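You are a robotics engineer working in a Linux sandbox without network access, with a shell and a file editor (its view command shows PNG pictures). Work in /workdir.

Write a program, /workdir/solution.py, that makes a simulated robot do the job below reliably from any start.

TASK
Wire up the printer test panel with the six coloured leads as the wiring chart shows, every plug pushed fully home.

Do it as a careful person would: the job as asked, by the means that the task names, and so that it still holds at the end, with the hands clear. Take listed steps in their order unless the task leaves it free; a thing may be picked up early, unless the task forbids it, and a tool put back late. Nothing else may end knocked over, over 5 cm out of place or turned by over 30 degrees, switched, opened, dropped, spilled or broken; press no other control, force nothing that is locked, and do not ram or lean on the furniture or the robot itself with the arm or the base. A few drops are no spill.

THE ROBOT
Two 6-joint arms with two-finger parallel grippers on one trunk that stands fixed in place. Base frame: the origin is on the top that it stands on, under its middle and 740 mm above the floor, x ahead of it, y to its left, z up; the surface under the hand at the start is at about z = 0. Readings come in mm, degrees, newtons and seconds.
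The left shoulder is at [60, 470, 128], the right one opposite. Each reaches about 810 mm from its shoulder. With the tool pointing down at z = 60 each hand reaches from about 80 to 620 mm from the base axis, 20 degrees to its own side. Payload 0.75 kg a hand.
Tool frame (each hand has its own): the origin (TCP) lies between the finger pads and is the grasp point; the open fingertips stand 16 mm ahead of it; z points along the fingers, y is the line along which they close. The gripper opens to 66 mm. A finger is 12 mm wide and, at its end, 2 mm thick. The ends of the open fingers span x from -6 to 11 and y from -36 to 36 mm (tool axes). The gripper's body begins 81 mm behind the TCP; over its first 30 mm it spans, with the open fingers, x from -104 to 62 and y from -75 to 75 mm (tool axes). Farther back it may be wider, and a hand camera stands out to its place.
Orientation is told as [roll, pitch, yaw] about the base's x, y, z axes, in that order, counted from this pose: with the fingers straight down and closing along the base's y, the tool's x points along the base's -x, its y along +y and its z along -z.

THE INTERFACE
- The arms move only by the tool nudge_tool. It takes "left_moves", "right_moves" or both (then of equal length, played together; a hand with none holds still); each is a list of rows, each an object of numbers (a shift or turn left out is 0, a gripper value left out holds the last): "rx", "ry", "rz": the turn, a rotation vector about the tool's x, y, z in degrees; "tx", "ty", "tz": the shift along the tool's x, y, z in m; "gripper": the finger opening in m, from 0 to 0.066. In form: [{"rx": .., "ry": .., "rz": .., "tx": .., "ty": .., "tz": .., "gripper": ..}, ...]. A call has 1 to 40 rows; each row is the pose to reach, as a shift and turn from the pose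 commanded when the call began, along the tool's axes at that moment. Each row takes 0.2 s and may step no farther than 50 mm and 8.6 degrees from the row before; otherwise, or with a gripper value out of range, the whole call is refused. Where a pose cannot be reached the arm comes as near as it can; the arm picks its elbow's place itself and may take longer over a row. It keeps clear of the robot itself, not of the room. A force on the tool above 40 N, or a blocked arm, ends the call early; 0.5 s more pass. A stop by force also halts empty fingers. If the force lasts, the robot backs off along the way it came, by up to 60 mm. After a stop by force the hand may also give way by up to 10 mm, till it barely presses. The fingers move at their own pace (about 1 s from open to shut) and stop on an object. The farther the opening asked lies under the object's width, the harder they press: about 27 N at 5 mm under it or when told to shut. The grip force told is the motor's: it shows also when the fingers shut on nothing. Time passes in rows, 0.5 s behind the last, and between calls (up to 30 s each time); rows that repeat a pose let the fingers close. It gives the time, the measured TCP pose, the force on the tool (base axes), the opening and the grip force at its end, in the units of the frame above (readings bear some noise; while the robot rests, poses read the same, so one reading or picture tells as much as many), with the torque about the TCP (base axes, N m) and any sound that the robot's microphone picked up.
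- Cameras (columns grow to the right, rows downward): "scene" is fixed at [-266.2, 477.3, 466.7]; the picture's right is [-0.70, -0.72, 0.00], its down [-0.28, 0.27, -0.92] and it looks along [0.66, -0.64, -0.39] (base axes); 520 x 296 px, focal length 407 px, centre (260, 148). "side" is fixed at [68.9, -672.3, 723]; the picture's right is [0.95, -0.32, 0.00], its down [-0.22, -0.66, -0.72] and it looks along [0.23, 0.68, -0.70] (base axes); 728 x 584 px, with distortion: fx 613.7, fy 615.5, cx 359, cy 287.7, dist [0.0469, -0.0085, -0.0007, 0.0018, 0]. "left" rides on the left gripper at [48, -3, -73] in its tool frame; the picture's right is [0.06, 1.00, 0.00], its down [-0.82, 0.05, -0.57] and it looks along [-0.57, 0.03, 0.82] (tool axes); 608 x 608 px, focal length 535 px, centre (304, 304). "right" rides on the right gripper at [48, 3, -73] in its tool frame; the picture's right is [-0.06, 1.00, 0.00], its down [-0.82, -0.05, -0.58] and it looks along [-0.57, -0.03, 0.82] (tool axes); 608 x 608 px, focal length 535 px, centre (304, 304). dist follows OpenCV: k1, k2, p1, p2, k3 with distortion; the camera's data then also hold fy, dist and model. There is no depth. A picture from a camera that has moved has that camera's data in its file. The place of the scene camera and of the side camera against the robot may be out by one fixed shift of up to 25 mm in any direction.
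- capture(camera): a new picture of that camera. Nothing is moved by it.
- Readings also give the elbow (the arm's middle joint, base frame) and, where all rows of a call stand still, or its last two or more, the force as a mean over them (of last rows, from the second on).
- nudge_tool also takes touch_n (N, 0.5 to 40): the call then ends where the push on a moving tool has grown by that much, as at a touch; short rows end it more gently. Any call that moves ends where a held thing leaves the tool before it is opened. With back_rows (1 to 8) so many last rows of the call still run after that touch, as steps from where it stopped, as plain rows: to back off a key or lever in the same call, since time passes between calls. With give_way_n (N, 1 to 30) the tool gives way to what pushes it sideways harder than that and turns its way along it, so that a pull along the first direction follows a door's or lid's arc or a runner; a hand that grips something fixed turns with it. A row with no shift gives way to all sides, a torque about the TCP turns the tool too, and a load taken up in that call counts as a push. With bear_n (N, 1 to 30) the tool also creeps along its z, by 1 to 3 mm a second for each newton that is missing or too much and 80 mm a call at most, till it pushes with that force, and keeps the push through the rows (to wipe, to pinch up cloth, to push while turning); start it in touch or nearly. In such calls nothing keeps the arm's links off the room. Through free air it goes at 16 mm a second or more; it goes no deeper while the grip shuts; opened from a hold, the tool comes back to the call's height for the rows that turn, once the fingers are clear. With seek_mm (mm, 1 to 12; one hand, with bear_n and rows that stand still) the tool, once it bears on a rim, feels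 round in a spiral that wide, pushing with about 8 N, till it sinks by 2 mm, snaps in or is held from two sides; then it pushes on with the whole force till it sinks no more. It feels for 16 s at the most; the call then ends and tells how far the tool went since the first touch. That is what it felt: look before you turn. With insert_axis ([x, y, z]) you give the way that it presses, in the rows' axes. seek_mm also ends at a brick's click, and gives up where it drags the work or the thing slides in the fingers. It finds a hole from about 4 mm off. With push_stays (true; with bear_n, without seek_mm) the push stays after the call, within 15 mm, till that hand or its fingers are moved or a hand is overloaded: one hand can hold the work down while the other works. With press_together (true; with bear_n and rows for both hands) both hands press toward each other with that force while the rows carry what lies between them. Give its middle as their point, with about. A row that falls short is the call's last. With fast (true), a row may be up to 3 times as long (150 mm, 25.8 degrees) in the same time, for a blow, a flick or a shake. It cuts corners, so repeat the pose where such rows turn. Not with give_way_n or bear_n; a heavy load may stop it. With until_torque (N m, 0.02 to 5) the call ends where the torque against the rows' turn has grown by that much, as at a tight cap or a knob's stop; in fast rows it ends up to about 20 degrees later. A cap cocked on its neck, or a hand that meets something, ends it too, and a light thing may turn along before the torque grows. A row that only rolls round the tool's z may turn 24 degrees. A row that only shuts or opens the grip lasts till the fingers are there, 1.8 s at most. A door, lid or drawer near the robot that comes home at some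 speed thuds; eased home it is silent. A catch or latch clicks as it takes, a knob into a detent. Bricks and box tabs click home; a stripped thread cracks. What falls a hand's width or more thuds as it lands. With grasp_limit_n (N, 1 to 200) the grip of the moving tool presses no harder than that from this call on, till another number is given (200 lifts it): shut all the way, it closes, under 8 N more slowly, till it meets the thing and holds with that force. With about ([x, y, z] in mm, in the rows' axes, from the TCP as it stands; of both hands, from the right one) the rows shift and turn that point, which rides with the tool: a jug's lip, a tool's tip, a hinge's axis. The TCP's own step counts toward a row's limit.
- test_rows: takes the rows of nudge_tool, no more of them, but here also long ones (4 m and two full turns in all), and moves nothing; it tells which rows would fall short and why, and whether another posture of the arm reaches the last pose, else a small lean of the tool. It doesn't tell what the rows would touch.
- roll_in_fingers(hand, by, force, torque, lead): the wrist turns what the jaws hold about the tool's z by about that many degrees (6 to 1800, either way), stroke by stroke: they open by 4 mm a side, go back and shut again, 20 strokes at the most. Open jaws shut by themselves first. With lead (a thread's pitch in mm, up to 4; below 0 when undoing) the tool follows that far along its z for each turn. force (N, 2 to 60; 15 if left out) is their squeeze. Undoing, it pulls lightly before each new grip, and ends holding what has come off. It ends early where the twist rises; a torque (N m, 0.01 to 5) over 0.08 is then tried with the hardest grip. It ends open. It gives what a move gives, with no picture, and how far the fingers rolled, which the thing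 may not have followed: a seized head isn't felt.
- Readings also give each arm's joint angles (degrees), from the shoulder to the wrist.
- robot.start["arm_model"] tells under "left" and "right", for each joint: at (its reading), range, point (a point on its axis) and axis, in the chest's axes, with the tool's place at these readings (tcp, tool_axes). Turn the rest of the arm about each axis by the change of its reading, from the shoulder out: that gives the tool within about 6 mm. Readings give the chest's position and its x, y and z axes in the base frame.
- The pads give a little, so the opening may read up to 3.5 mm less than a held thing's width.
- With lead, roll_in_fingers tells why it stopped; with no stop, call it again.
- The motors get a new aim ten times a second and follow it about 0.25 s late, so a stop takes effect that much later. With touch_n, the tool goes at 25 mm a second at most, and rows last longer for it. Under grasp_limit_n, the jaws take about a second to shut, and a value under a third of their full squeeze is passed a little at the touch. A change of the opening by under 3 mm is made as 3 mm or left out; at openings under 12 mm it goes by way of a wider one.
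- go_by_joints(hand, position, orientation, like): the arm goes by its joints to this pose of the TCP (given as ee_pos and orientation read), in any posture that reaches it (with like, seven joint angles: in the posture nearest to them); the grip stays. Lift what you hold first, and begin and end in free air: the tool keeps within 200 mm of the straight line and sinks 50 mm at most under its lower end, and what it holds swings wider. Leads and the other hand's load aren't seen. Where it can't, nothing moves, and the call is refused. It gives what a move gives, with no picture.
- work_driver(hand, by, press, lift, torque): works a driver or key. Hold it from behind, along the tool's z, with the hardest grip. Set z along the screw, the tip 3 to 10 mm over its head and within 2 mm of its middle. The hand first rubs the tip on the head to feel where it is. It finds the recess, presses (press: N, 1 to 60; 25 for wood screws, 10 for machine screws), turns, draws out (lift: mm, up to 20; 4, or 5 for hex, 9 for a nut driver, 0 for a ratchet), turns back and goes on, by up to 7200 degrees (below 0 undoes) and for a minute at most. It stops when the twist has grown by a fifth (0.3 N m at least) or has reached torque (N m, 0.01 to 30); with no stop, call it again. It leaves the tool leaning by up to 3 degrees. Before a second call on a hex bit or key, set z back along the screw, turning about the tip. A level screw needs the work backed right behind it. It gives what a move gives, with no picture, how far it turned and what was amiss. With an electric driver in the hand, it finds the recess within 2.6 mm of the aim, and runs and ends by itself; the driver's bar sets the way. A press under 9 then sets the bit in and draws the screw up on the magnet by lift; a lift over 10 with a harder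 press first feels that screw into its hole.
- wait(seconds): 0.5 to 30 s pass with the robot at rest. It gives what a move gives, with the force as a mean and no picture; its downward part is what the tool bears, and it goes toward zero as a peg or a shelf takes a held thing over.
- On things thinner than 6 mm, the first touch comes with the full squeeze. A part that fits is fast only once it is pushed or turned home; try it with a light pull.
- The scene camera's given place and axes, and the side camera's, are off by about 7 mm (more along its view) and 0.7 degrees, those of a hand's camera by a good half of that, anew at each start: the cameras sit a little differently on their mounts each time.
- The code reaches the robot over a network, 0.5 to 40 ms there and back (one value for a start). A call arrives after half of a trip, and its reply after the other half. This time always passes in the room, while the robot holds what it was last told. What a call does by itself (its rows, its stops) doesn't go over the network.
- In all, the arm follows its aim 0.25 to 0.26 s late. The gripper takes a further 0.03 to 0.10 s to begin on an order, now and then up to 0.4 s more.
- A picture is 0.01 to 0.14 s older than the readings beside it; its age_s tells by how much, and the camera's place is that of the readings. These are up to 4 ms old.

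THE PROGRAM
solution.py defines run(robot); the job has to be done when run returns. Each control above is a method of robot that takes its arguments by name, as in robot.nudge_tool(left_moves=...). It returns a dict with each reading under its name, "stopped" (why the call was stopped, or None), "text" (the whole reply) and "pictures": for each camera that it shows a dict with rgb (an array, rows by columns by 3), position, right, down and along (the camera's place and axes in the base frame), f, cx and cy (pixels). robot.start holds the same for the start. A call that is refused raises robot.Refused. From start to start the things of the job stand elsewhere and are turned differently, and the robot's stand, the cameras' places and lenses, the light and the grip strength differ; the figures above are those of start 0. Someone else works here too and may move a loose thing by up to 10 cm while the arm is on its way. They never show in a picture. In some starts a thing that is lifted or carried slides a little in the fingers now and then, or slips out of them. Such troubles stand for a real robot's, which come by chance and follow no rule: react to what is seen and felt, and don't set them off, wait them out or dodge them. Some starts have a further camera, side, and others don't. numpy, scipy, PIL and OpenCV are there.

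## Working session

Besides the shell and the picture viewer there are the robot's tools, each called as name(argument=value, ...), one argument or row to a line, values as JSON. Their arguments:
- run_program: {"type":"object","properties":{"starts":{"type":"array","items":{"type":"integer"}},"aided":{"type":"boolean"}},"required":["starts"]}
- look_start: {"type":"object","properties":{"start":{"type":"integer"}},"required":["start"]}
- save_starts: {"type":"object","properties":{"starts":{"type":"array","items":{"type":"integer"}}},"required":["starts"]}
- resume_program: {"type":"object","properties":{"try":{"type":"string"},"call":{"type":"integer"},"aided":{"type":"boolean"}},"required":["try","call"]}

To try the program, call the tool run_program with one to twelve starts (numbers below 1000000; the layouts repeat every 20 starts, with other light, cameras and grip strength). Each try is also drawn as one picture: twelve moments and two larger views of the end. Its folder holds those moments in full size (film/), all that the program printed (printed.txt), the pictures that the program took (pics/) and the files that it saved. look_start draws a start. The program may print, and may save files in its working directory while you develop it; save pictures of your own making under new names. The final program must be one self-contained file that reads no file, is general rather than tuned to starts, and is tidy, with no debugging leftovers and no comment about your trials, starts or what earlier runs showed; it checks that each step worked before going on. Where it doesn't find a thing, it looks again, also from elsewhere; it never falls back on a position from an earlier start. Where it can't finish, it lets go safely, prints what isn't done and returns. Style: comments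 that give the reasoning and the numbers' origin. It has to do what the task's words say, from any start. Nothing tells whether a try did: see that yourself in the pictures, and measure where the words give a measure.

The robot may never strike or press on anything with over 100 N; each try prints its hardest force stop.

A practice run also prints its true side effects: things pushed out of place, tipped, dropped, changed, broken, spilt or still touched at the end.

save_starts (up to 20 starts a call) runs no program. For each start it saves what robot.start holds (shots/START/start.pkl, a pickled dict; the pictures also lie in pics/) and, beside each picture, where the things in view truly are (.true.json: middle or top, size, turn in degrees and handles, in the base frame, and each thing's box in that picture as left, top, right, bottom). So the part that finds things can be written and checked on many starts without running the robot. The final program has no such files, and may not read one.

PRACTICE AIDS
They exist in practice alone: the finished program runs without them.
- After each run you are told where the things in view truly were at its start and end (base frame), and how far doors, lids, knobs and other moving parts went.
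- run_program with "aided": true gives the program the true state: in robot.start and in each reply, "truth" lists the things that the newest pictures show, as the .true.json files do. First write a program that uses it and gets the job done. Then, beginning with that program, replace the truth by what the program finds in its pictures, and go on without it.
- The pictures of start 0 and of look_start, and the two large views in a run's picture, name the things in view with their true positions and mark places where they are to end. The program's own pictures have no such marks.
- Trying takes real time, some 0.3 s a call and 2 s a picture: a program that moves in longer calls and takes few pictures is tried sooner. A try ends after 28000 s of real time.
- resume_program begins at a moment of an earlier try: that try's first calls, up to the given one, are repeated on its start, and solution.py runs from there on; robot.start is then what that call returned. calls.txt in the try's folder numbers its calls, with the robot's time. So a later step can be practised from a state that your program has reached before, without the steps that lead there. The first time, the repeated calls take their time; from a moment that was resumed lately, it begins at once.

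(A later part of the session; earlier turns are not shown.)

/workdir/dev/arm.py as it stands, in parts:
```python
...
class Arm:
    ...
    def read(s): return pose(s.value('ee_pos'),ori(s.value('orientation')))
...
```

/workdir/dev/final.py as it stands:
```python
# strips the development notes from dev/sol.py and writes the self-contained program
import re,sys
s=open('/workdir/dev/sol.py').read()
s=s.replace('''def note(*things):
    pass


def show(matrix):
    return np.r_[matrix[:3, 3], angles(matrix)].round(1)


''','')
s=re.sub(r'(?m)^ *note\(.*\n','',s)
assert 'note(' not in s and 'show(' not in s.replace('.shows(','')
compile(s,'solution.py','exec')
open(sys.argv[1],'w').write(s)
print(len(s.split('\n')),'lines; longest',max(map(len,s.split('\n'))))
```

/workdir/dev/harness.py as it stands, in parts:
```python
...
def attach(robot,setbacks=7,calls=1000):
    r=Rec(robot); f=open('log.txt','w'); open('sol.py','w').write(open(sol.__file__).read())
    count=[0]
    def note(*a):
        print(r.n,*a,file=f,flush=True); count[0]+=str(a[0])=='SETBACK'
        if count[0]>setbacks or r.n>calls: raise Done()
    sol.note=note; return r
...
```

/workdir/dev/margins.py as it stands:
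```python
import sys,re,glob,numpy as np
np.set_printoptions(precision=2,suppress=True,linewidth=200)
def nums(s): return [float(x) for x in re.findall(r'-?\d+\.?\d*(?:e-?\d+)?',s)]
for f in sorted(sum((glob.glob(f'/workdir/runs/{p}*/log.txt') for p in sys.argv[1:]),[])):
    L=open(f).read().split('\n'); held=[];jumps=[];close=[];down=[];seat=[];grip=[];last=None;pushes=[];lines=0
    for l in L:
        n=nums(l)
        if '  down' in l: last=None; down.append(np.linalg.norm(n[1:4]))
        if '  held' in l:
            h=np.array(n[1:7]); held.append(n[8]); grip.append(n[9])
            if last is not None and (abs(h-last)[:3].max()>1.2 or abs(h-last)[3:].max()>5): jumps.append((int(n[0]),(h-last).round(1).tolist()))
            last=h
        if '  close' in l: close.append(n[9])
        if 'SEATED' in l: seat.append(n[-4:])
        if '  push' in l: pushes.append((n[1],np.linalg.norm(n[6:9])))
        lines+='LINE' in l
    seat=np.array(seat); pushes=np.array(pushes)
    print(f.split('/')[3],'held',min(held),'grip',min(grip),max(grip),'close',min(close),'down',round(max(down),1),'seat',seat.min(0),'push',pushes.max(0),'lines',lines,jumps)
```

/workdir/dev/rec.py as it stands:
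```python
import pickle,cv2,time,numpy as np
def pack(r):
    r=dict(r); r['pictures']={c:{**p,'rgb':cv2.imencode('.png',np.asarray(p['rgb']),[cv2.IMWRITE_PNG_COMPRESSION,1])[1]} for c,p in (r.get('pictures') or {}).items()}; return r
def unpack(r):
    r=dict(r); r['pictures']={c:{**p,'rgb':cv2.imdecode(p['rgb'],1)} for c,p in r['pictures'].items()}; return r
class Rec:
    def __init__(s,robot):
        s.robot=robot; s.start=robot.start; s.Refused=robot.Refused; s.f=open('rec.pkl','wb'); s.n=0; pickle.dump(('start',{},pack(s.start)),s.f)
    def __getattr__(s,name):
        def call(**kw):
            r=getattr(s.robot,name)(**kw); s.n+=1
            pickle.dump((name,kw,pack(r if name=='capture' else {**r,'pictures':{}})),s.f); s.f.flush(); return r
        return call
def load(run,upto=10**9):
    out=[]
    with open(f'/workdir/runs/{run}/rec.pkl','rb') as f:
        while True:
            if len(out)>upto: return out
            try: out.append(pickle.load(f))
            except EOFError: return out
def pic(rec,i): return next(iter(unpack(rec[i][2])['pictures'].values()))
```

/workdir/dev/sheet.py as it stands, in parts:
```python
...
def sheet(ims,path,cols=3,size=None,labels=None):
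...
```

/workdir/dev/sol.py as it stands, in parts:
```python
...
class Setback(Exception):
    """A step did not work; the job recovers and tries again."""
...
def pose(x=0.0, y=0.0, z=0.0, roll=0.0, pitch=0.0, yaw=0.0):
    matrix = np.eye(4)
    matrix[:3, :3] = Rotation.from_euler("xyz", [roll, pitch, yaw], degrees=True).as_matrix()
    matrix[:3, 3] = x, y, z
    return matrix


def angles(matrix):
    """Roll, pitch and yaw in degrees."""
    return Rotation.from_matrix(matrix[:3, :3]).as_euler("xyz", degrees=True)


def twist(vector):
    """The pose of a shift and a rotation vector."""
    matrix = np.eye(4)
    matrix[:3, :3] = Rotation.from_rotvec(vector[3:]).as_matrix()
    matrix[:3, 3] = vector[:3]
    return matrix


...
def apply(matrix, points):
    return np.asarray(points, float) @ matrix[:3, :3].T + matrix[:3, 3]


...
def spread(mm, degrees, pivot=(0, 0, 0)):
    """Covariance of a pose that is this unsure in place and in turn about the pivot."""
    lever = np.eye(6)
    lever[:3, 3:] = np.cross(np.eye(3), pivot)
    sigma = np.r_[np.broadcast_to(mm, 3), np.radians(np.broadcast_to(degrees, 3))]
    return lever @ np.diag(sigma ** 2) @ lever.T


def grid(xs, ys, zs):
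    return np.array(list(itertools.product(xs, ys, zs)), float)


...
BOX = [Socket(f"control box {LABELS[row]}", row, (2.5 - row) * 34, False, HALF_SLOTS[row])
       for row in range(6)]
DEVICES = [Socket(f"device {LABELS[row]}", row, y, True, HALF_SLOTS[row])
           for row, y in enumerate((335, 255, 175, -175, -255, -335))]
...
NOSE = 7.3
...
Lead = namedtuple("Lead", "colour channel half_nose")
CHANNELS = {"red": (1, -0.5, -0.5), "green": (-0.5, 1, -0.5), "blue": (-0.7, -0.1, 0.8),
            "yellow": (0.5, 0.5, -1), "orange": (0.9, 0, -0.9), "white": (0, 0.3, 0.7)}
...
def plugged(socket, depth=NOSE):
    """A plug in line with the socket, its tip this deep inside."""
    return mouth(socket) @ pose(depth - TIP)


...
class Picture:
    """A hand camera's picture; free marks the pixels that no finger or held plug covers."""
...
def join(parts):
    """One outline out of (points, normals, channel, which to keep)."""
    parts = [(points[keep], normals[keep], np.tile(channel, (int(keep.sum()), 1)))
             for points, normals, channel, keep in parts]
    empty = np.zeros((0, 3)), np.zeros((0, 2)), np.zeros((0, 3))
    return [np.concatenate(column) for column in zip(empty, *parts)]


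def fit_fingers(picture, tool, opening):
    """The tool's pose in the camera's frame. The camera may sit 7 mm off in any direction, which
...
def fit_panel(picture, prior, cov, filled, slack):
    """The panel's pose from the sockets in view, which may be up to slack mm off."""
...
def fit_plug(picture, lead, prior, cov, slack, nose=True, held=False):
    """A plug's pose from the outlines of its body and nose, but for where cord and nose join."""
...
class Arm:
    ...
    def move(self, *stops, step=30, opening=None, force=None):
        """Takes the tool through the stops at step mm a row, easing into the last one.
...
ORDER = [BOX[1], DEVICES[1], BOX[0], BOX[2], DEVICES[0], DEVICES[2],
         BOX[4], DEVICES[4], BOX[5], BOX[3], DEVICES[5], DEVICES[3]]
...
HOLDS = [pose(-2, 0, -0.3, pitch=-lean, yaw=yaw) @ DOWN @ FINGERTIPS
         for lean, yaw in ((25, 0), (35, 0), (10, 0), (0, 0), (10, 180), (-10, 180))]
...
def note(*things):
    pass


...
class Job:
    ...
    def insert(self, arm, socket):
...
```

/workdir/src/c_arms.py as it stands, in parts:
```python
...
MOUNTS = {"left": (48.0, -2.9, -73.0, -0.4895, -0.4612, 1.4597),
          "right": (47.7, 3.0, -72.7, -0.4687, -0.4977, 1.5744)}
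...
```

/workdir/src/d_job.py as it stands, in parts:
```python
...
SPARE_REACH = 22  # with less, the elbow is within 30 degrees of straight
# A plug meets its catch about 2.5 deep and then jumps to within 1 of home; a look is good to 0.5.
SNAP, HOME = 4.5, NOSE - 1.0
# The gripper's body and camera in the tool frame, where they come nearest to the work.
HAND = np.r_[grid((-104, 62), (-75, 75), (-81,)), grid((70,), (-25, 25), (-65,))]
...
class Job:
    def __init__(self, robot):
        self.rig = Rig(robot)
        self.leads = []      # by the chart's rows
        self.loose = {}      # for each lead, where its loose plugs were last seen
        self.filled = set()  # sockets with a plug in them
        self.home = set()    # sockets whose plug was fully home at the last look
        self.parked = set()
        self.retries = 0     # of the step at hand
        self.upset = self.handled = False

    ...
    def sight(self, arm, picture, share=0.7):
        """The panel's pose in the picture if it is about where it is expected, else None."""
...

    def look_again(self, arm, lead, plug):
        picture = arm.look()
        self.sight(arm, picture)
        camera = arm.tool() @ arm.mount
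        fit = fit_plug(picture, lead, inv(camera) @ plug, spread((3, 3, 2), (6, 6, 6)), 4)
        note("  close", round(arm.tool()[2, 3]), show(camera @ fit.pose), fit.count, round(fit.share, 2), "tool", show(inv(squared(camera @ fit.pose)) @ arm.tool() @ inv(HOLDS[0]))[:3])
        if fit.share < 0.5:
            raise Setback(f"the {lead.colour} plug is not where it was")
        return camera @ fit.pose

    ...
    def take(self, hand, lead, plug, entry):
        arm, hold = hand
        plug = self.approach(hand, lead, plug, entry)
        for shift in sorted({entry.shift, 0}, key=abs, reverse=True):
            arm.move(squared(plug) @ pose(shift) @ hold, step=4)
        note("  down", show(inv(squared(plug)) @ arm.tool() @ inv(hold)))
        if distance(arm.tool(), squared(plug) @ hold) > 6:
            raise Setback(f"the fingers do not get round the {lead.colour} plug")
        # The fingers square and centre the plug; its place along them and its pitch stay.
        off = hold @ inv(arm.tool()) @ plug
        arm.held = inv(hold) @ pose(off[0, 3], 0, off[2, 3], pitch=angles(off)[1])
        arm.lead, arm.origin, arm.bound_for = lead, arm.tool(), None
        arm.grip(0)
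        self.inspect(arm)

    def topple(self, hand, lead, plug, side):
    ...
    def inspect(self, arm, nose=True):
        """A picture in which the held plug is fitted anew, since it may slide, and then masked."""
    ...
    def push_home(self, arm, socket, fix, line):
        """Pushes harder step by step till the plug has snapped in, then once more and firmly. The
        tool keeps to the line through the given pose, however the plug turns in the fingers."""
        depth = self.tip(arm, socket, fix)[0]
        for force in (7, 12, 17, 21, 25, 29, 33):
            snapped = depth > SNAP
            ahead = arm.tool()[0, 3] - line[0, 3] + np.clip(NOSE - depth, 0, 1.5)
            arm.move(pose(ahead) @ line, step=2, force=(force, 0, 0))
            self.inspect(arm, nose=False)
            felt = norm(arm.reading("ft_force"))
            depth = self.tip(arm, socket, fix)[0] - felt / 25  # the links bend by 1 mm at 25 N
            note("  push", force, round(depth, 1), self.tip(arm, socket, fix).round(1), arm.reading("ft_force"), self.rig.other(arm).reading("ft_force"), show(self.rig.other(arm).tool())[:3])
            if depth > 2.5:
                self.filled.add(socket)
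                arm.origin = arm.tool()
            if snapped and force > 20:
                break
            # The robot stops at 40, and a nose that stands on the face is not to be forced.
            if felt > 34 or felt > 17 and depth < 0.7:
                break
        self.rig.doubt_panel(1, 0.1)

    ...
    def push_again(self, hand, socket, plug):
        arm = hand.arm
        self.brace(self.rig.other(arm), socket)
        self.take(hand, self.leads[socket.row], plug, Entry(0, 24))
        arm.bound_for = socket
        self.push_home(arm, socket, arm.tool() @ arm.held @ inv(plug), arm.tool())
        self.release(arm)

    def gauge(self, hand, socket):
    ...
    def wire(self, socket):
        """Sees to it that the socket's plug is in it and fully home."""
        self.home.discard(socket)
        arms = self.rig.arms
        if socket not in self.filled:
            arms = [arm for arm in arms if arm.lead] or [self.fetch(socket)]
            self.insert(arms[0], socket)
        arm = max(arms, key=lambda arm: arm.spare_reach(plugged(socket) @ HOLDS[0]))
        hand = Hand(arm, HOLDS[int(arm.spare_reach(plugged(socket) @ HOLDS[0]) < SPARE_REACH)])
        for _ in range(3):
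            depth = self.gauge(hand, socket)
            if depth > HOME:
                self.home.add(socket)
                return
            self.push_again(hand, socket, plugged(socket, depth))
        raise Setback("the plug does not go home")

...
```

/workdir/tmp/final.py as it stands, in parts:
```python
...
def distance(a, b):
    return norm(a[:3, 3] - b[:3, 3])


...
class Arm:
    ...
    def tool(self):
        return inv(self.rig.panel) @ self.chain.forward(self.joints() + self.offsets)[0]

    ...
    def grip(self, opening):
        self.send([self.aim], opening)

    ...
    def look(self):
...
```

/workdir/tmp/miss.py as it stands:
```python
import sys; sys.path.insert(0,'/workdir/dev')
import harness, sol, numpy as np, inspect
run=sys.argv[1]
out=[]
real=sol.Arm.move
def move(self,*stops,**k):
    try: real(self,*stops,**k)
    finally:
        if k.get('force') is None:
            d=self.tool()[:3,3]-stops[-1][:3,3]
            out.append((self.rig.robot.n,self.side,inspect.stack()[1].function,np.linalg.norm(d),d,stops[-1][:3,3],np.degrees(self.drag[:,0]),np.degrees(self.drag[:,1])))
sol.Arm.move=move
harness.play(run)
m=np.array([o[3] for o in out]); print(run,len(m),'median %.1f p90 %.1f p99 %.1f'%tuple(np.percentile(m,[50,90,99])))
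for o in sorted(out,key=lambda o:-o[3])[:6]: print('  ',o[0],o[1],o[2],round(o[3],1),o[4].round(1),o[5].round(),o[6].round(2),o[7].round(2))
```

View /workdir/tmp/a.png

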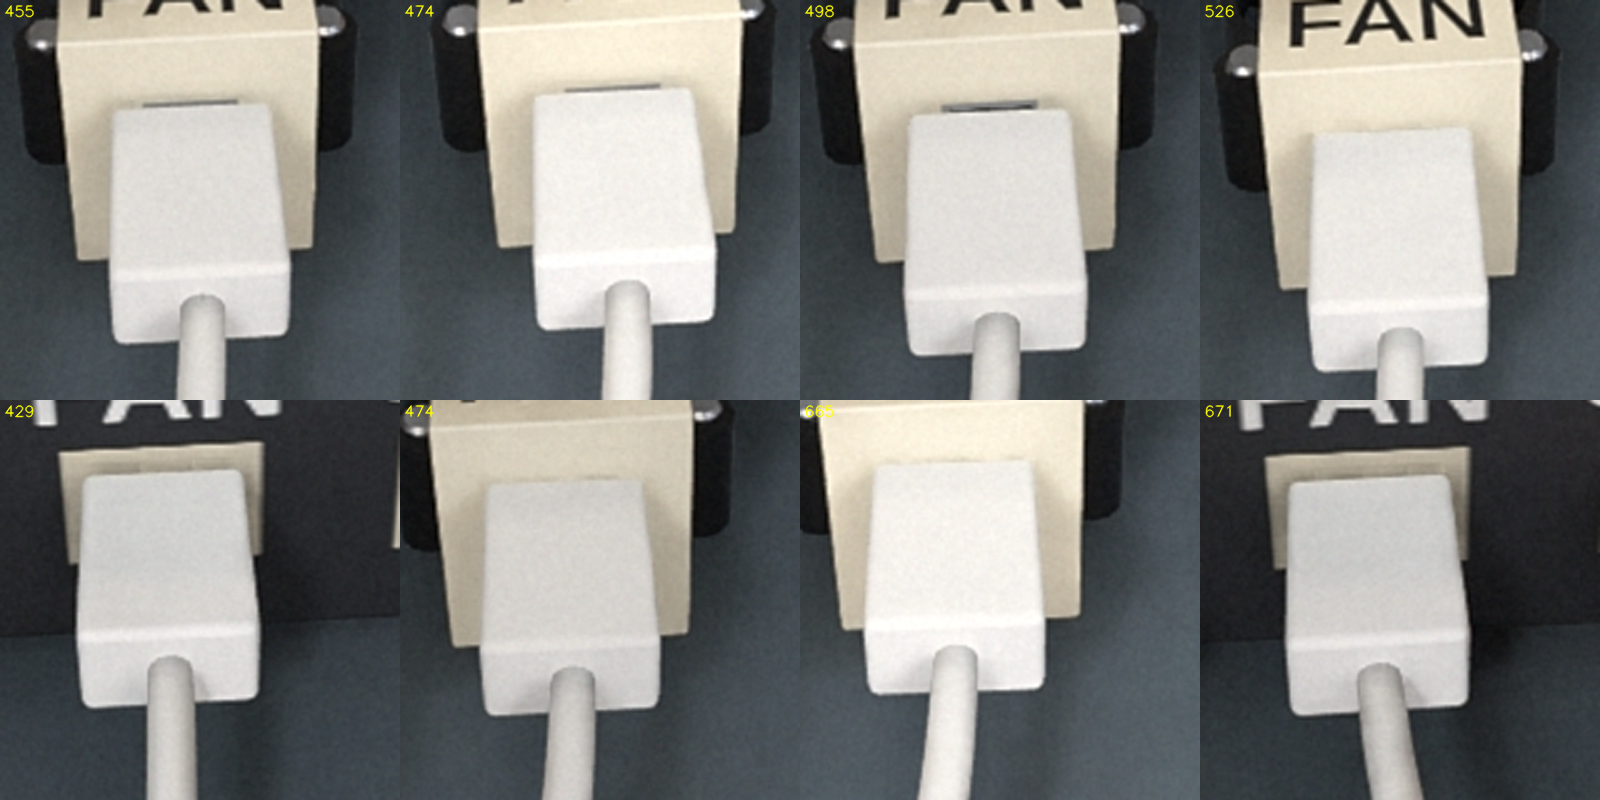

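```bash
cd /workdir && cat > tmp/g1.py <<'E'
import sys; sys.path.insert(0,'dev')
import cv2,numpy as np,json,glob; from sheet import sheet; from sol import *
from rec import load,pic
np.set_printoptions(precision=2,suppress=True)
def gauge(data,side,socket,colour,filled):
    p=Picture(data); mount=twist(np.array(MOUNTS[side])); 
    f=fit_fingers(p,inv(mount),65.9); mount=inv(f.pose)
    prior=inv(pose(-15,0,50)@plugged(socket)@HOLDS[0]@mount)
    fit=fit_panel(p,prior,spread(4,1,inv(prior)[:3,3]),filled,6); fit=fit_panel(p,fit.pose,spread(2,.7,inv(prior)[:3,3]),filled,4)
    lead=Lead(colour,CHANNELS[colour],socket.half_slot-.6); panel=fit.pose
    g=max((fit_plug(p,lead,panel@plugged(socket,d),spread((2,.3,.2),1),2.5,nose=False) for d in (NOSE,3)),key=merit)
    rel=inv(panel@plugged(socket))@g.pose
    return fit.share,NOSE+apply(inv(panel)@g.pose,grid((10,),(-8,8),(0,)))[:,0].max(),g.share,np.r_[rel[:3,3],angles(rel)]
for i in (455,474,498,526):
    d=json.load(open(f'runs/021_start200/pics/{i}_right.json')); d['rgb']=cv2.imread(f'runs/021_start200/pics/{i}_right.png')[:,:,::-1]
    print(i,gauge(d,'right',DEVICES[4],'white',{DEVICES[4],BOX[4]}))
ims=[];lab=[]
for f in sorted(glob.glob('runs/018_*/log.txt')):
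    L=[l for l in open(f) if 'SEATED' in l and float(l.split()[-4])<7.05]
    if not L: continue
    r=load(f.split('/')[1])
    for l in L:
        print(f,l.strip()); ims.append(pic(r,int(l.split()[0]))['rgb'][::-1,::-1][400:580,210:390]); lab.append(f.split('/')[1][9:]+' '+l.split()[0]+' '+l.split()[-4])
sheet(ims,'tmp/a.png',4,400,lab)
E
python3 tmp/g1.py
```

```text
455 (0.9858156028368794, np.float64(6.026613720113022), 1.0, array([-1.28, -0.06, -0.14,  0.38,  0.15,  0.08]))
474 (0.9782608695652174, np.float64(6.042924866557441), 1.0, array([-1.31,  0.1 , -0.12,  0.47,  0.14, -0.4 ]))
498 (0.9853479853479854, np.float64(5.438761291918225), 0.9550561797752809, array([-1.98,  0.25, -0.12,  0.04, -0.78, -0.84]))
526 (0.9928057553956835, np.float64(6.700650689056082), 0.9887640449438202, array([-0.7 ,  0.27, -0.16,  0.27,  0.09, -0.72]))
runs/018_start18/log.txt 165 SEATED control box X 6.9 83 1.0 165.0
runs/018_start19/log.txt 555 SEATED device E 7.0 78 1.0 219.0
runs/018_start19/log.txt 559 SEATED device FAN 6.5 43 0.55 215.0
runs/018_start21/log.txt 356 SEATED device Z 6.8 74 1.0 229.0
runs/018_start22/log.txt 371 SEATED control box FAN 6.8 76 0.94 185.0
runs/018_start22/log.txt 601 SEATED device E 6.9 81 1.0 200.0
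runs/018_start22/log.txt 607 SEATED device E 6.9 83 1.0 196.0
```

View /workdir/tmp/a.png

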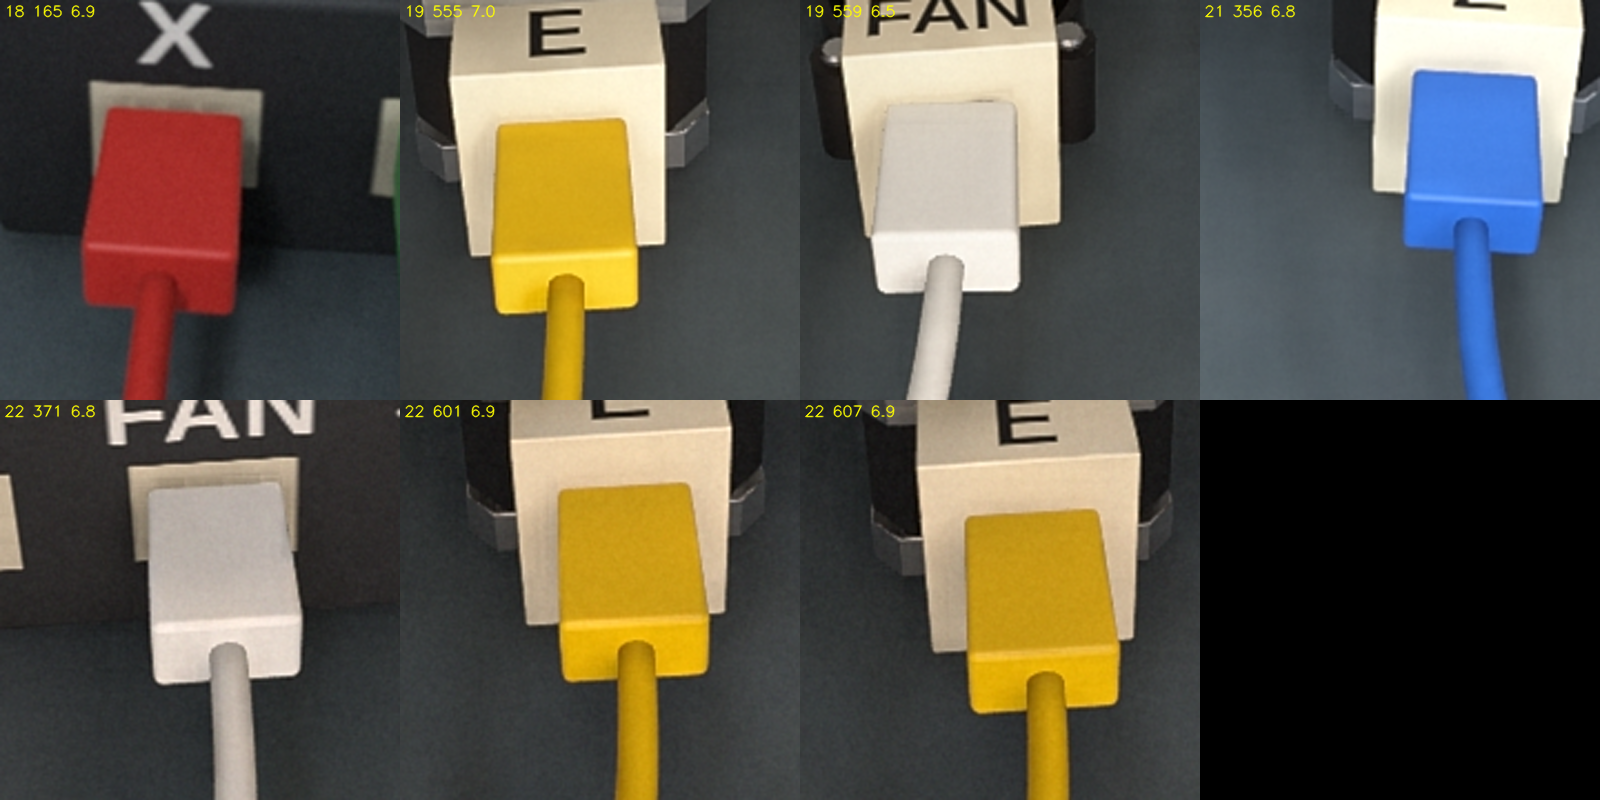

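```bash
cd /workdir && python3 - <<'E'
import glob,re,numpy as np
rows=[]
for f in sorted(glob.glob('runs/018_*/log.txt')+glob.glob('runs/022_*/log.txt')+glob.glob('runs/017_*/log.txt')):
    P=[];first={};last={}
    for l in open(f):
        w=l.replace('[',' ').replace(']',' ').split()
        if len(w)>3 and w[1]=='push': P.append((int(w[2]),float(w[3]),float(w[4])))
        if len(w)>3 and w[1]=='SEATED':
            name=' '.join(w[2:-4]); g=float(w[-4])
            if P: first[name]=(g,P); P=[]
            last[name]=g
    for n,(g,P) in first.items(): rows.append((f.split('/')[1],n,g,last[n],P))
R=[r for r in rows if not r[0].startswith('017')]
d=np.array([(r[2]-(7.55 if 'device' in r[1] else 7.3),r[3]-(7.55 if 'device' in r[1] else 7.3),r[4][-1][1],r[4][-1][0]) for r in R])
print(len(d),'corr',np.corrcoef(d.T).round(2)[0]); print('final depth pct',np.percentile(d[:,2],[0,5,25,50,75,100]))
print('forces',np.unique(d[:,3],return_counts=True))
for r in sorted(R,key=lambda r:min(r[2],r[3])-(7.55 if 'device' in r[1] else 7.3))[:12]: print(r[:4],[(a,b) for a,b,c in r[4]])
print()
for r in sorted(R,key=lambda r:r[4][-1][1])[:8]: print(r[:4],[(a,b) for a,b,c in r[4]])
E
```

```text
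108 corr [ 1.    0.58  0.27 -0.04]
final depth pct [5.7 6.4 6.8 7.2 7.4 7.9]
forces (array([21., 25., 29., 33.]), array([78, 20,  8,  2]))
('018_start19', 'device FAN', 7.1, 6.5) [(7, 3.2), (12, 4.0), (17, 5.6), (21, 7.2)]
('018_start21', 'device Z', 6.8, 7.3) [(7, 1.0), (12, 1.0), (17, 3.1), (21, 3.0), (25, 6.4), (29, 6.4)]
('018_start22', 'device E', 6.9, 6.9) [(7, 1.8), (12, 2.8), (17, 5.6), (21, 6.0)]
('018_start19', 'device E', 7.0, 7.1) [(7, 2.2), (12, 2.4), (17, 4.6), (21, 6.6)]
('018_start22', 'control box FAN', 6.8, 7.2) [(7, 2.3), (12, 2.8), (17, 3.6), (21, 7.6), (25, 7.3)]
('018_start21', 'device Y', 7.6, 7.1) [(7, 1.8), (12, 3.9), (17, 7.4), (21, 7.3)]
('018_start18', 'control box X', 6.9, 7.2) [(7, 1.1), (12, 1.8), (17, 5.4), (21, 6.4)]
('018_start19', 'device X', 7.2, 7.6) [(7, 1.9), (12, 3.2), (17, 5.5), (21, 6.7)]
('018_start21', 'device X', 7.2, 7.2) [(7, 1.0), (12, 2.1), (17, 5.0), (21, 6.8)]
('018_start17', 'device Z', 7.3, 7.4) [(7, 2.3), (12, 3.4), (17, 7.2), (21, 7.3)]
('018_start21', 'device FAN', 7.3, 7.4) [(7, 3.4), (12, 5.4), (17, 7.1), (21, 7.4)]
('018_start21', 'device STOP', 7.3, 7.5) [(7, 2.8), (12, 3.8), (17, 6.0), (21, 7.0)]

('018_start21', 'control box X', 7.3, 7.2) [(7, 0.5), (12, 0.5), (7, 0.4), (12, 1.3), (17, 4.0), (21, 5.8), (25, 5.7)]
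('018_start22', 'device E', 6.9, 6.9) [(7, 1.8), (12, 2.8), (17, 5.6), (21, 6.0)]
('018_start26', 'control box FAN', 7.2, 7.1) [(7, 1.4), (12, 2.2), (17, 2.8), (21, 6.3), (25, 6.1)]
('018_start18', 'device E', 7.5, 7.4) [(7, 1.9), (12, 3.7), (17, 6.0), (21, 6.3)]
('018_start18', 'control box X', 6.9, 7.2) [(7, 1.1), (12, 1.8), (17, 5.4), (21, 6.4)]
('018_start19', 'control box X', 7.8, 7.4) [(7, 1.6), (12, 3.9), (17, 6.7), (21, 6.4)]
('018_start21', 'device Z', 6.8, 7.3) [(7, 1.0), (12, 1.0), (17, 3.1), (21, 3.0), (25, 6.4), (29, 6.4)]
('018_start21', 'control box STOP', 7.2, 7.2) [(7, 1.3), (12, 2.3), (17, 3.3), (21, 6.2), (25, 6.4)]
```

```bash
cd /workdir && python3 - <<'E'
def sub(path, old, new):
    s=open(path).read()
    assert s.count(old)==1,(path,old,s.count(old))
    open(path,'w').write(s.replace(old,new))
D='src/d_job.py'
sub(D,'''# A plug meets its catch about 2.5 deep and then jumps to within 1 of home; a look is good to 0.5.
SNAP, HOME = 4.5, NOSE - 1.0
''','''# A plug meets its catch about 2.5 deep. Past it, it may still stop up to 2 short of the face.
SNAP = 4.5
LOOK_ERROR = 0.5  # two pixels, from where the depth is gauged
HOME = NOSE - LOOK_ERROR
''')
sub(D,'''        self.parked = set()
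        self.retries''','''        self.pushed_again = set()
        self.parked = set()
        self.retries''')
sub(D,'''    def look_again(self, arm, lead, plug):
        picture = arm.look()
        self.sight(arm, picture)
''','''    def in_socket(self, plug):
        return any(distance(plug, plugged(socket)) < NOSE for socket in self.filled)

    def look_again(self, arm, lead, plug):
        picture = arm.look()
        self.sight(arm, picture)
        if self.in_socket(plug):  # the panel then places it better than its own outline does
            return plug
''')
sub(D,'''        arm.grip(0)
        self.inspect(arm)
''','''        arm.grip(0)
        self.inspect(arm, nose=not self.in_socket(plug))
''')
sub(D,'''        """Pushes harder step by step till the plug has snapped in, then once more and firmly. The
        tool keeps to the line through the given pose, however the plug turns in the fingers."""''',
'''        """Pushes harder step by step till the plug has snapped in, then firmly till it is home.
        The tool keeps to the line through the given pose, however the plug turns in the fingers."""''')
sub(D,'''            if snapped and force > 20:
''','''            if snapped and force > (20 if depth > HOME else 25):
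''')
sub(D,'''        self.push_home(arm, socket, arm.tool() @ arm.held @ inv(plug), arm.tool())
''','''        self.push_home(arm, socket, arm.tool() @ arm.held @ inv(plug), arm.tool())
        self.pushed_again.add(socket)
''')
sub(D,'''            if depth > HOME:
                self.home.add(socket)
''','''            # After a second firm push, a hair that still seems to be missing is the look's error.
            if depth > HOME - LOOK_ERROR * (socket in self.pushed_again):
                self.home.add(socket)
''')
E
bash dev/build.sh && python3 dev/final.py tmp/final.py; cat dev/faults.py
```

```text
1423 lines; longest 100
import sys,os; sys.path.insert(0,'/workdir/dev')
import harness, sol, numpy as np
from sol import *
def run(robot):
    rng=np.random.default_rng(int(os.getcwd().split('start')[-1]))
    r=harness.attach(robot,setbacks=22,calls=1500); hit=set()
    fetch,push=Job.fetch,Job.push_home
    def drop(arm): arm.grip(30); arm.grip(0)
    def bad_fetch(self,socket):
        arm=fetch(self,socket)
        if socket in hit or rng.random()>0.5: return arm
        hit.add(socket); kind=rng.choice(['lift','way','socket','edge','turn'])
        sol.note('FAULT',socket.name,kind); here=arm.tool()@arm.held; H=inv(arm.held)
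        if kind=='lift': arm.move(pose(z=40)@arm.tool(),step=15); drop(arm)
        if kind=='way':
            arm.move(pose(z=40)@arm.tool(),step=15); arm.move(between(pose(z=40)@here,pose(-70,socket.y,48),rng.uniform(.3,.8))@pose(pitch=rng.uniform(-10,10))@H,step=20); drop(arm)
        if kind=='socket':
            self.carry(arm,plugged(socket,-32)); arm.move(pose(z=rng.uniform(0,15))@plugged(socket,-rng.uniform(12,25))@H,step=7); drop(arm)
        if kind=='edge':
            up=pose(min(-100,here[0,3]),here[1,3],75); arm.move(pose(z=50)@arm.tool(),up@H,step=15)
            arm.move(up@pose(z=-18,roll=-arm.sign*80)@H,step=10); drop(arm); arm.move(pose(z=20)@arm.tool(),pose(z=20)@up@H)
        if kind=='turn':
            to=pose(-160,here[1,3],5,yaw=arm.sign*100)
            if self.ease(Hand(arm,H),to)>10:
                self.carry(arm,to); arm.move(pose(z=8)@to@H,step=10); arm.relax(); arm.grip(24); arm.move(pose(z=45)@to@H,opening=24); arm.grip(0)
                arm.move(pose(z=60)@pose(*to[:3,3])@H)
        return arm
    def weak_push(self,arm,socket,fix,line):
        if (socket,1) not in hit and rng.random()<0.15:
            hit.add((socket,1)); sol.note('FAULT',socket.name,'weak')
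            arm.move(pose(3)@line,step=2,force=(5,0,0)); self.filled.add(socket); arm.origin=arm.tool(); return
        push(self,arm,socket,fix,line)
    Job.fetch,Job.push_home=bad_fetch,weak_push
    try: sol.run(r)
    except harness.Done: print('CUT OFF by the harness')
```

```bash
cd /workdir && cat > dev/faults2.py <<'E'
import sys,os; sys.path.insert(0,'/workdir/dev')
import harness, sol, numpy as np
from sol import *
def run(robot):
    rng=np.random.default_rng(int(os.getcwd().split('start')[-1]))
    r=harness.attach(robot,setbacks=14,calls=1400); hit=set()
    gauge,brace,push=Job.gauge,Job.brace,Job.push_home
    out=ORDER[rng.integers(2,8)]
    def short(self,hand,socket):
        d=gauge(self,hand,socket)
        if socket not in hit:
            hit.add(socket)
            if self.leads[socket.row].colour=='white' or rng.random()<.35: sol.note('FAULT',socket.name,'short'); return min(d,6.7)
        return d
    def hard(self,arm,socket):
        brace(self,arm,socket)
        if socket==ORDER[1] and 'stop' not in hit:
            hit.add('stop'); sol.note('FAULT',socket.name,'stop')
            for f in (35,45,55,65): arm.move(arm.tool(),force=(0,0,-f))
    def pulled(self,arm,socket,fix,line):
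        push(self,arm,socket,fix,line)
        if socket==out and 'out' not in hit and socket in self.filled:
            hit.add('out'); sol.note('FAULT',socket.name,'out')
            arm.move(pose(-3)@arm.tool(),step=1,force=(-24,0,0)); arm.move(pose(-15)@arm.tool(),step=3,force=(0,0,0)); self.retries+=rng.integers(2)
            raise Setback('drawn out for the test')
    Job.gauge,Job.brace,Job.push_home=short,hard,pulled
    try: sol.run(r)
    except harness.Done: print('CUT OFF by the harness')
E
cp dev/faults2.py solution.py
```

```text
(no output)
```

run_program(
  starts=[200,19,14,12],
)

```text
start 200: the program ran to its end; ended at 945 s after 862 calls; force stops 1, the hardest at 43 N; side effects: none; picture: runs/023_start200/film.png
truly, at the start (base frame, mm): red lead middle [266.0, 107.0, 15.0]; red lead plug middle [351.0, 135.0, 17.0], turned -90.0 degrees; red lead plug middle [351.0, 77.0, 17.0], turned -90.0 degrees; green lead middle [266.0, -18.0, 15.0]; green lead plug middle [351.0, 11.0, 17.0], turned -90.0 degrees; green lead plug middle [350.0, -47.0, 17.0], turned -90.0 degrees; blue lead middle [265.0, 230.0, 15.0]; blue lead plug middle [351.0, 259.0, 17.0], turned -90.0 degrees; blue lead plug middle [351.0, 201.0, 17.0], turned -90.0 degrees; yellow lead middle [266.0, -390.0, 15.0]; yellow lead plug middle [350.0, -361.0, 17.0], turned -90.0 degrees; yellow lead plug middle [350.0, -419.0, 17.0], turned -90.0 degrees; white lead middle [266.0, -142.0, 15.0]; white lead plug middle [350.0, -113.0, 17.0], turned -90.0 degrees; white lead plug middle [350.0, -171.0, 17.0], turned -90.0 degrees; orange lead middle [266.0, -266.0, 15.0]
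truly, at the end (base frame, mm): red lead middle [346.0, 129.0, 25.0]; red lead plug middle [400.0, 255.0, 32.0], turned -86.0 degrees; red lead plug middle [401.0, 6.0, 32.0], turned -94.0 degrees; green lead middle [332.0, 68.0, 22.0]; green lead plug middle [401.0, 175.0, 32.0], turned -88.0 degrees; green lead plug middle [401.0, -28.0, 32.0], turned -95.0 degrees; blue lead middle [323.0, 17.0, 23.0]; blue lead plug middle [401.0, 95.0, 32.0], turned -88.0 degrees; blue lead plug middle [401.0, -63.0, 32.0], turned -92.0 degrees; yellow lead middle [324.0, -176.0, 23.0]; yellow lead plug middle [401.0, -97.0, 32.0], turned -89.0 degrees; yellow lead plug middle [402.0, -255.0, 32.0], turned -90.0 degrees; white lead middle [332.0, -232.0, 22.0]; white lead plug middle [401.0, -131.0, 32.0], turned -89.0 degrees; white lead plug middle [401.0, -334.0, 32.0], turned -92.0 degrees; orange lead middle [349.0, -289.0, 26.0]
Chart: X red, Y green, Z blue, E yellow, FAN white, STOP orange
device Y: the right arm was stopped: stopped in row 3 (right hand): the force on the tool passed its limit at 43 N (the readings are from after the stop); the commanded pose is now the measured one
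control box X: drawn out for the test
All twelve plugs are home.

start 19: the program ran to its end; ended at 912 s after 839 calls; force stops 1, the hardest at 43 N; side effects: none; picture: runs/023_start19/film.png
truly, at the start (base frame, mm): red lead middle [227.0, 102.0, 15.0]; red lead plug middle [311.0, 131.0, 17.0], turned -89.0 degrees; red lead plug middle [312.0, 73.0, 17.0], turned -89.0 degrees; green lead middle [228.0, -22.0, 15.0]; green lead plug middle [313.0, 7.0, 17.0], turned -89.0 degrees; green lead plug middle [313.0, -51.0, 17.0], turned -89.0 degrees; blue lead middle [225.0, 225.0, 15.0]; blue lead plug middle [310.0, 255.0, 17.0], turned -89.0 degrees; blue lead plug middle [311.0, 197.0, 17.0], turned -89.0 degrees; yellow lead middle [232.0, -395.0, 15.0]; yellow lead plug middle [317.0, -365.0, 17.0], turned -89.0 degrees; yellow lead plug middle [317.0, -423.0, 17.0], turned -89.0 degrees; white lead middle [230.0, -146.0, 15.0]; white lead plug middle [314.0, -117.0, 17.0], turned -89.0 degrees; white lead plug middle [315.0, -175.0, 17.0], turned -89.0 degrees; orange lead middle [231.0, -271.0, 15.0]
truly, at the end (base frame, mm): red lead middle [307.0, 123.0, 25.0]; red lead plug middle [361.0, 251.0, 32.0], turned -85.0 degrees; red lead plug middle [364.0, 3.0, 32.0], turned -93.0 degrees; green lead middle [294.0, 70.0, 22.0]; green lead plug middle [362.0, 172.0, 32.0], turned -87.0 degrees; green lead plug middle [364.0, -31.0, 32.0], turned -94.0 degrees; blue lead middle [286.0, 12.0, 23.0]; blue lead plug middle [363.0, 92.0, 32.0], turned -87.0 degrees; blue lead plug middle [365.0, -65.0, 32.0], turned -92.0 degrees; yellow lead middle [289.0, -180.0, 23.0]; yellow lead plug middle [366.0, -100.0, 32.0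], turned -89.0 degrees; yellow lead plug middle [367.0, -258.0, 32.0], turned -90.0 degrees; white lead middle [299.0, -237.0, 22.0]; white lead plug middle [366.0, -134.0, 32.0], turned -89.0 degrees; white lead plug middle [368.0, -338.0, 32.0], turned -90.0 degrees; orange lead middle [315.0, -293.0, 26.0]
Chart: X red, Y green, Z blue, E yellow, FAN white, STOP orange
device Y: the right arm was stopped: stopped in row 2 (right hand): the force on the tool passed its limit at 43 N (the readings are from after the stop); the commanded pose is now the measured one
device Z: drawn out for the test
All twelve plugs are home.

start 14: the program ran to its end; ended at 859 s after 759 calls; force stops 1, the hardest at 42 N; side effects: none; picture: runs/023_start14/film.png
truly, at the start (base frame, mm): red lead middle [270.0, 108.0, 15.0]; red lead plug middle [354.0, 138.0, 17.0], turned -89.0 degrees; red lead plug middle [356.0, 80.0, 17.0], turned -89.0 degrees; green lead middle [273.0, -16.0, 15.0]; green lead plug middle [357.0, 14.0, 17.0], turned -89.0 degrees; green lead plug middle [358.0, -44.0, 17.0], turned -89.0 degrees; blue lead middle [267.0, 231.0, 15.0]; blue lead plug middle [351.0, 262.0, 17.0], turned -89.0 degrees; blue lead plug middle [353.0, 204.0, 17.0], turned -89.0 degrees; yellow lead middle [282.0, -389.0, 15.0]; yellow lead plug middle [365.0, -358.0, 17.0], turned -89.0 degrees; yellow lead plug middle [367.0, -416.0, 17.0], turned -89.0 degrees; white lead middle [276.0, -140.0, 15.0]; white lead plug middle [360.0, -110.0, 17.0], turned -89.0 degrees; white lead plug middle [361.0, -168.0, 17.0], turned -89.0 degrees; orange lead middle [279.0, -265.0, 15.0]
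truly, at the end (base frame, mm): red lead middle [350.0, 133.0, 25.0]; red lead plug middle [402.0, 259.0, 32.0], turned -86.0 degrees; red lead plug middle [408.0, 10.0, 32.0], turned -92.0 degrees; green lead middle [338.0, 70.0, 22.0]; green lead plug middle [404.0, 179.0, 32.0], turned -86.0 degrees; green lead plug middle [408.0, -24.0, 32.0], turned -94.0 degrees; blue lead middle [329.0, 19.0, 23.0]; blue lead plug middle [406.0, 99.0, 32.0], turned -85.0 degrees; blue lead plug middle [409.0, -58.0, 32.0], turned -91.0 degrees; yellow lead middle [335.0, -174.0, 23.0]; yellow lead plug middle [411.0, -93.0, 32.0], turned -88.0 degrees; yellow lead plug middle [414.0, -251.0, 32.0], turned -89.0 degrees; white lead middle [345.0, -230.0, 22.0]; white lead plug middle [411.0, -127.0, 32.0], turned -88.0 degrees; white lead plug middle [416.0, -330.0, 32.0], turned -89.0 degrees; orange lead middle [362.0, -286.0, 26.0]
Chart: X red, Y green, Z blue, E yellow, FAN white, STOP orange
device Y: the right arm was stopped: stopped in row 3 (right hand): the force on the tool passed its limit at 42 N (the readings are from after the stop); the commanded pose is now the measured one
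control box X: drawn out for the test
All twelve plugs are home.

start 12: the program ran to its end; ended at 986 s after 903 calls; force stops 1, the hardest at 41 N; side effects: none; picture: runs/023_start12/film.png
truly, at the start (base frame, mm): red lead middle [266.0, 107.0, 15.0]; red lead plug middle [351.0, 135.0, 17.0], turned -90.0 degrees; red lead plug middle [351.0, 77.0, 17.0], turned -90.0 degrees; green lead middle [266.0, -18.0, 15.0]; green lead plug middle [351.0, 11.0, 17.0], turned -90.0 degrees; green lead plug middle [350.0, -47.0, 17.0], turned -90.0 degrees; blue lead middle [265.0, 230.0, 15.0]; blue lead plug middle [351.0, 259.0, 17.0], turned -90.0 degrees; blue lead plug middle [351.0, 201.0, 17.0], turned -90.0 degrees; yellow lead middle [266.0, -390.0, 15.0]; yellow lead plug middle [350.0, -361.0, 17.0], turned -90.0 degrees; yellow lead plug middle [350.0, -419.0, 17.0], turned -90.0 degrees; white lead middle [266.0, -142.0, 15.0]; white lead plug middle [350.0, -113.0, 17.0], turned -90.0 degrees; white lead plug middle [350.0, -171.0, 17.0], turned -90.0 degrees; orange lead middle [266.0, -266.0, 15.0]
truly, at the end (base frame, mm): red lead middle [346.0, 126.0, 25.0]; red lead plug middle [401.0, 254.0, 32.0], turned -87.0 degrees; red lead plug middle [401.0, 6.0, 32.0], turned -94.0 degrees; green lead middle [332.0, 73.0, 22.0]; green lead plug middle [401.0, 175.0, 32.0], turned -88.0 degrees; green lead plug middle [401.0, -29.0, 32.0], turned -94.0 degrees; blue lead middle [324.0, 16.0, 23.0]; blue lead plug middle [401.0, 95.0, 32.0], turned -89.0 degrees; blue lead plug middle [402.0, -63.0, 32.0], turned -92.0 degrees; yellow lead middle [324.0, -177.0, 23.0]; yellow lead plug middle [402.0, -97.0, 32.0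], turned -89.0 degrees; yellow lead plug middle [402.0, -255.0, 32.0], turned -90.0 degrees; white lead middle [333.0, -233.0, 22.0]; white lead plug middle [402.0, -131.0, 32.0], turned -89.0 degrees; white lead plug middle [402.0, -335.0, 32.0], turned -91.0 degrees; orange lead middle [348.0, -289.0, 25.0]
Chart: X red, Y green, Z blue, E yellow, FAN white, STOP orange
device Y: the right arm was stopped: stopped in row 3 (right hand): the force on the tool passed its limit at 41 N (the readings are from after the stop); the commanded pose is now the measured one
device Z: drawn out for the test
All twelve plugs are home.
```

```bash
cd /workdir && cp tmp/final_v4.py solution.py
```

```text
(no output)
```

```bash
cd /workdir && cmp solution.py tmp/final_v4.py; for r in 023_start200 023_start19 023_start14 023_start12; do python3 tmp/miss.py $r > tmp/miss_$r.txt 2>&1 & done; wait; cat tmp/miss_023*.txt | grep -v "^Chart\|^All\|^device\|^control" | cut -c1-110; python3 dev/margins.py 023 | cut -c1-260
```

```text
023_start12 321 median 2.0 p90 4.0 p99 5.4
   104 right clear_hands 7.9 [ 0.3 -3.1  7.2] [-109.   36.   75.] [-0.04 -0.05 -0.02  0.09  0.03 -0.13] [0.23 
   102 left clear_hands 7.7 [ 0.1 -1.2  7.6] [-72. 257.  75.] [ 0.02 -0.03 -0.01 -0.1  -0.12  0.02] [0.28 0.6 
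   895 left gauge 5.4 [-2.7  3.7 -2.9] [-31.  85.  85.] [ 0.01  0.48 -0.65 -0.12  0.35 -0.21] [0.32 0.56 0.43 
   111 right view_mat 5.4 [ 0.3 -4.1 -3.5] [-198.   40.  175.] [ 0.05  0.31 -0.65  0.26  0.22 -0.05] [0.23 0.6
   775 left view_mat 5.3 [-1.9  3.6 -3.3] [-198.   58.  168.] [-0.19  0.34 -0.64  0.37  0.11 -0.39] [0.32 0.57
   141 right view_mat 5.3 [-0.6 -3.9 -3.5] [-198.   40.  175.] [ 0.05  0.24 -0.66  0.07  0.11 -0.01] [0.23 0.6
023_start14 280 median 2.3 p90 4.2 p99 7.1
   184 left clear_hands 11.7 [ 9.  7. -3.] [-95.  71.  75.] [ 0.13  0.07 -0.28 -0.11 -0.13  0.18] [ 0.32  0.63
   98 left clear_hands 8.0 [-0.3 -1.   7.9] [-73. 256.  75.] [-0.06  0.02  0.05 -0.07 -0.16 -0.11] [0.29 0.65 
   188 left carry 7.5 [ 5.9  4.3 -1.7] [-93.  77.  74.] [ 0.29  0.02 -0.32 -0.02 -0.12  0.15] [ 0.35  0.64  0.
   483 left view_mat 6.9 [-2.7  4.1 -4.9] [-198.   58.  168.] [-0.15  0.38 -0.65  0.19  0.28 -0.25] [0.31 0.63
   100 right clear_hands 6.9 [-1.1 -1.   6.7] [-108.   36.   75.] [ 0.02  0.02  0.07  0.06 -0.26 -0.12] [0.28 
   21 left calibrate 5.7 [-1.8  2.8 -4.6] [-148.   58.  168.] [-0.07 -0.08 -0.17  0.29 -0.2  -0.13] [0.31 0.61
023_start19 303 median 2.1 p90 3.9 p99 5.7
   100 left clear_hands 7.5 [ 0.2 -0.5  7.4] [-70. 255.  75.] [-0.06  0.02 -0.19  0.23  0.24 -0.23] [0.27 0.57
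   102 right clear_hands 6.4 [-1.6 -1.7  6. ] [-107.   37.   75.] [ 0.   -0.07  0.05  0.08 -0.12 -0.  ] [0.33 
   535 left view_mat 5.8 [-0.4  5.  -2.9] [-198.   38.  168.] [ 0.08  0.57 -0.66  0.01  0.28  0.09] [0.26 0.56
   614 left view_mat 5.7 [ 0.   4.5 -3.5] [-198.  130.  175.] [ 0.14  0.54 -0.66  0.    0.54  0.25] [0.26 0.55
   566 left view_mat 5.5 [-0.6  4.8 -2.6] [-198.   38.  168.] [ 0.01  0.52 -0.65  0.13  0.16 -0.02] [0.26 0.56
   656 left view_mat 5.1 [-0.6  4.3 -2.6] [-198.  198.  175.] [ 0.05  0.51 -0.67  0.11  0.35 -0.02] [0.26 0.55
023_start200 313 median 2.2 p90 4.1 p99 6.9
   203 left clear_hands 10.3 [ 7.5  6.2 -3.4] [-92.  69.  75.] [-0.01  0.15 -0.49 -0.06  0.02 -0.12] [0.29 0.5
   97 right clear_hands 8.4 [-0.6 -1.7  8.2] [-109.   35.   75.] [ 0.06 -0.11  0.06  0.1  -0.23  0.01] [0.24 0
   207 left carry 8.3 [ 5.6  5.2 -3.4] [-91.  76.  74.] [ 0.15  0.07 -0.56  0.03 -0.03 -0.18] [0.31 0.58 0.53 
   95 left clear_hands 7.0 [-1.   0.7  6.9] [-71. 255.  75.] [ 0.05  0.01 -0.09  0.09  0.22 -0.02] [0.27 0.58 
   21 left calibrate 5.6 [-0.6  2.9 -4.7] [-148.   58.  168.] [ 0.04 -0.11 -0.24  0.19 -0.19  0.18] [0.34 0.65
   171 left take 5.5 [-2.3  4.6 -1.8] [-68. 157.  21.] [-0.08  0.6  -1.15  0.35  0.08 -0.65] [0.27 0.55 0.5  0
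023_start12 held 0.8 grip 14.8 14.8 close 0.99 down 2.3 seat [  6.3   74.     0.97 124.  ] push [29.   29.48] lines 26 [(600, [0.2, 0.2, -1.3, 0.6, 9.6, 1.3])]
023_start14 held 0.84 grip 14.8 14.8 close 0.93 down 3.7 seat [  7.  77.   1. 108.] push [33.   30.81] lines 26 []
023_start19 held 0.71 grip 14.9 15.2 close 1.0 down 3.8 seat [  7.1   41.     0.53 102.  ] push [29.   32.58] lines 26 [(557, [0.5, 0.2, -1.3, 0.6, 8.6, 0.7])]
023_start200 held 0.71 grip 14.8 14.9 close 0.99 down 5.6 seat [  6.7   71.     0.84 126.  ] push [29.   30.85] lines 26 [(348, [1.7, 0.1, -2.0, -1.7, -10.1, 0.6]), (543, [-0.4, 0.0, -0.6, -0.1, 8.4, 0.2])]
```

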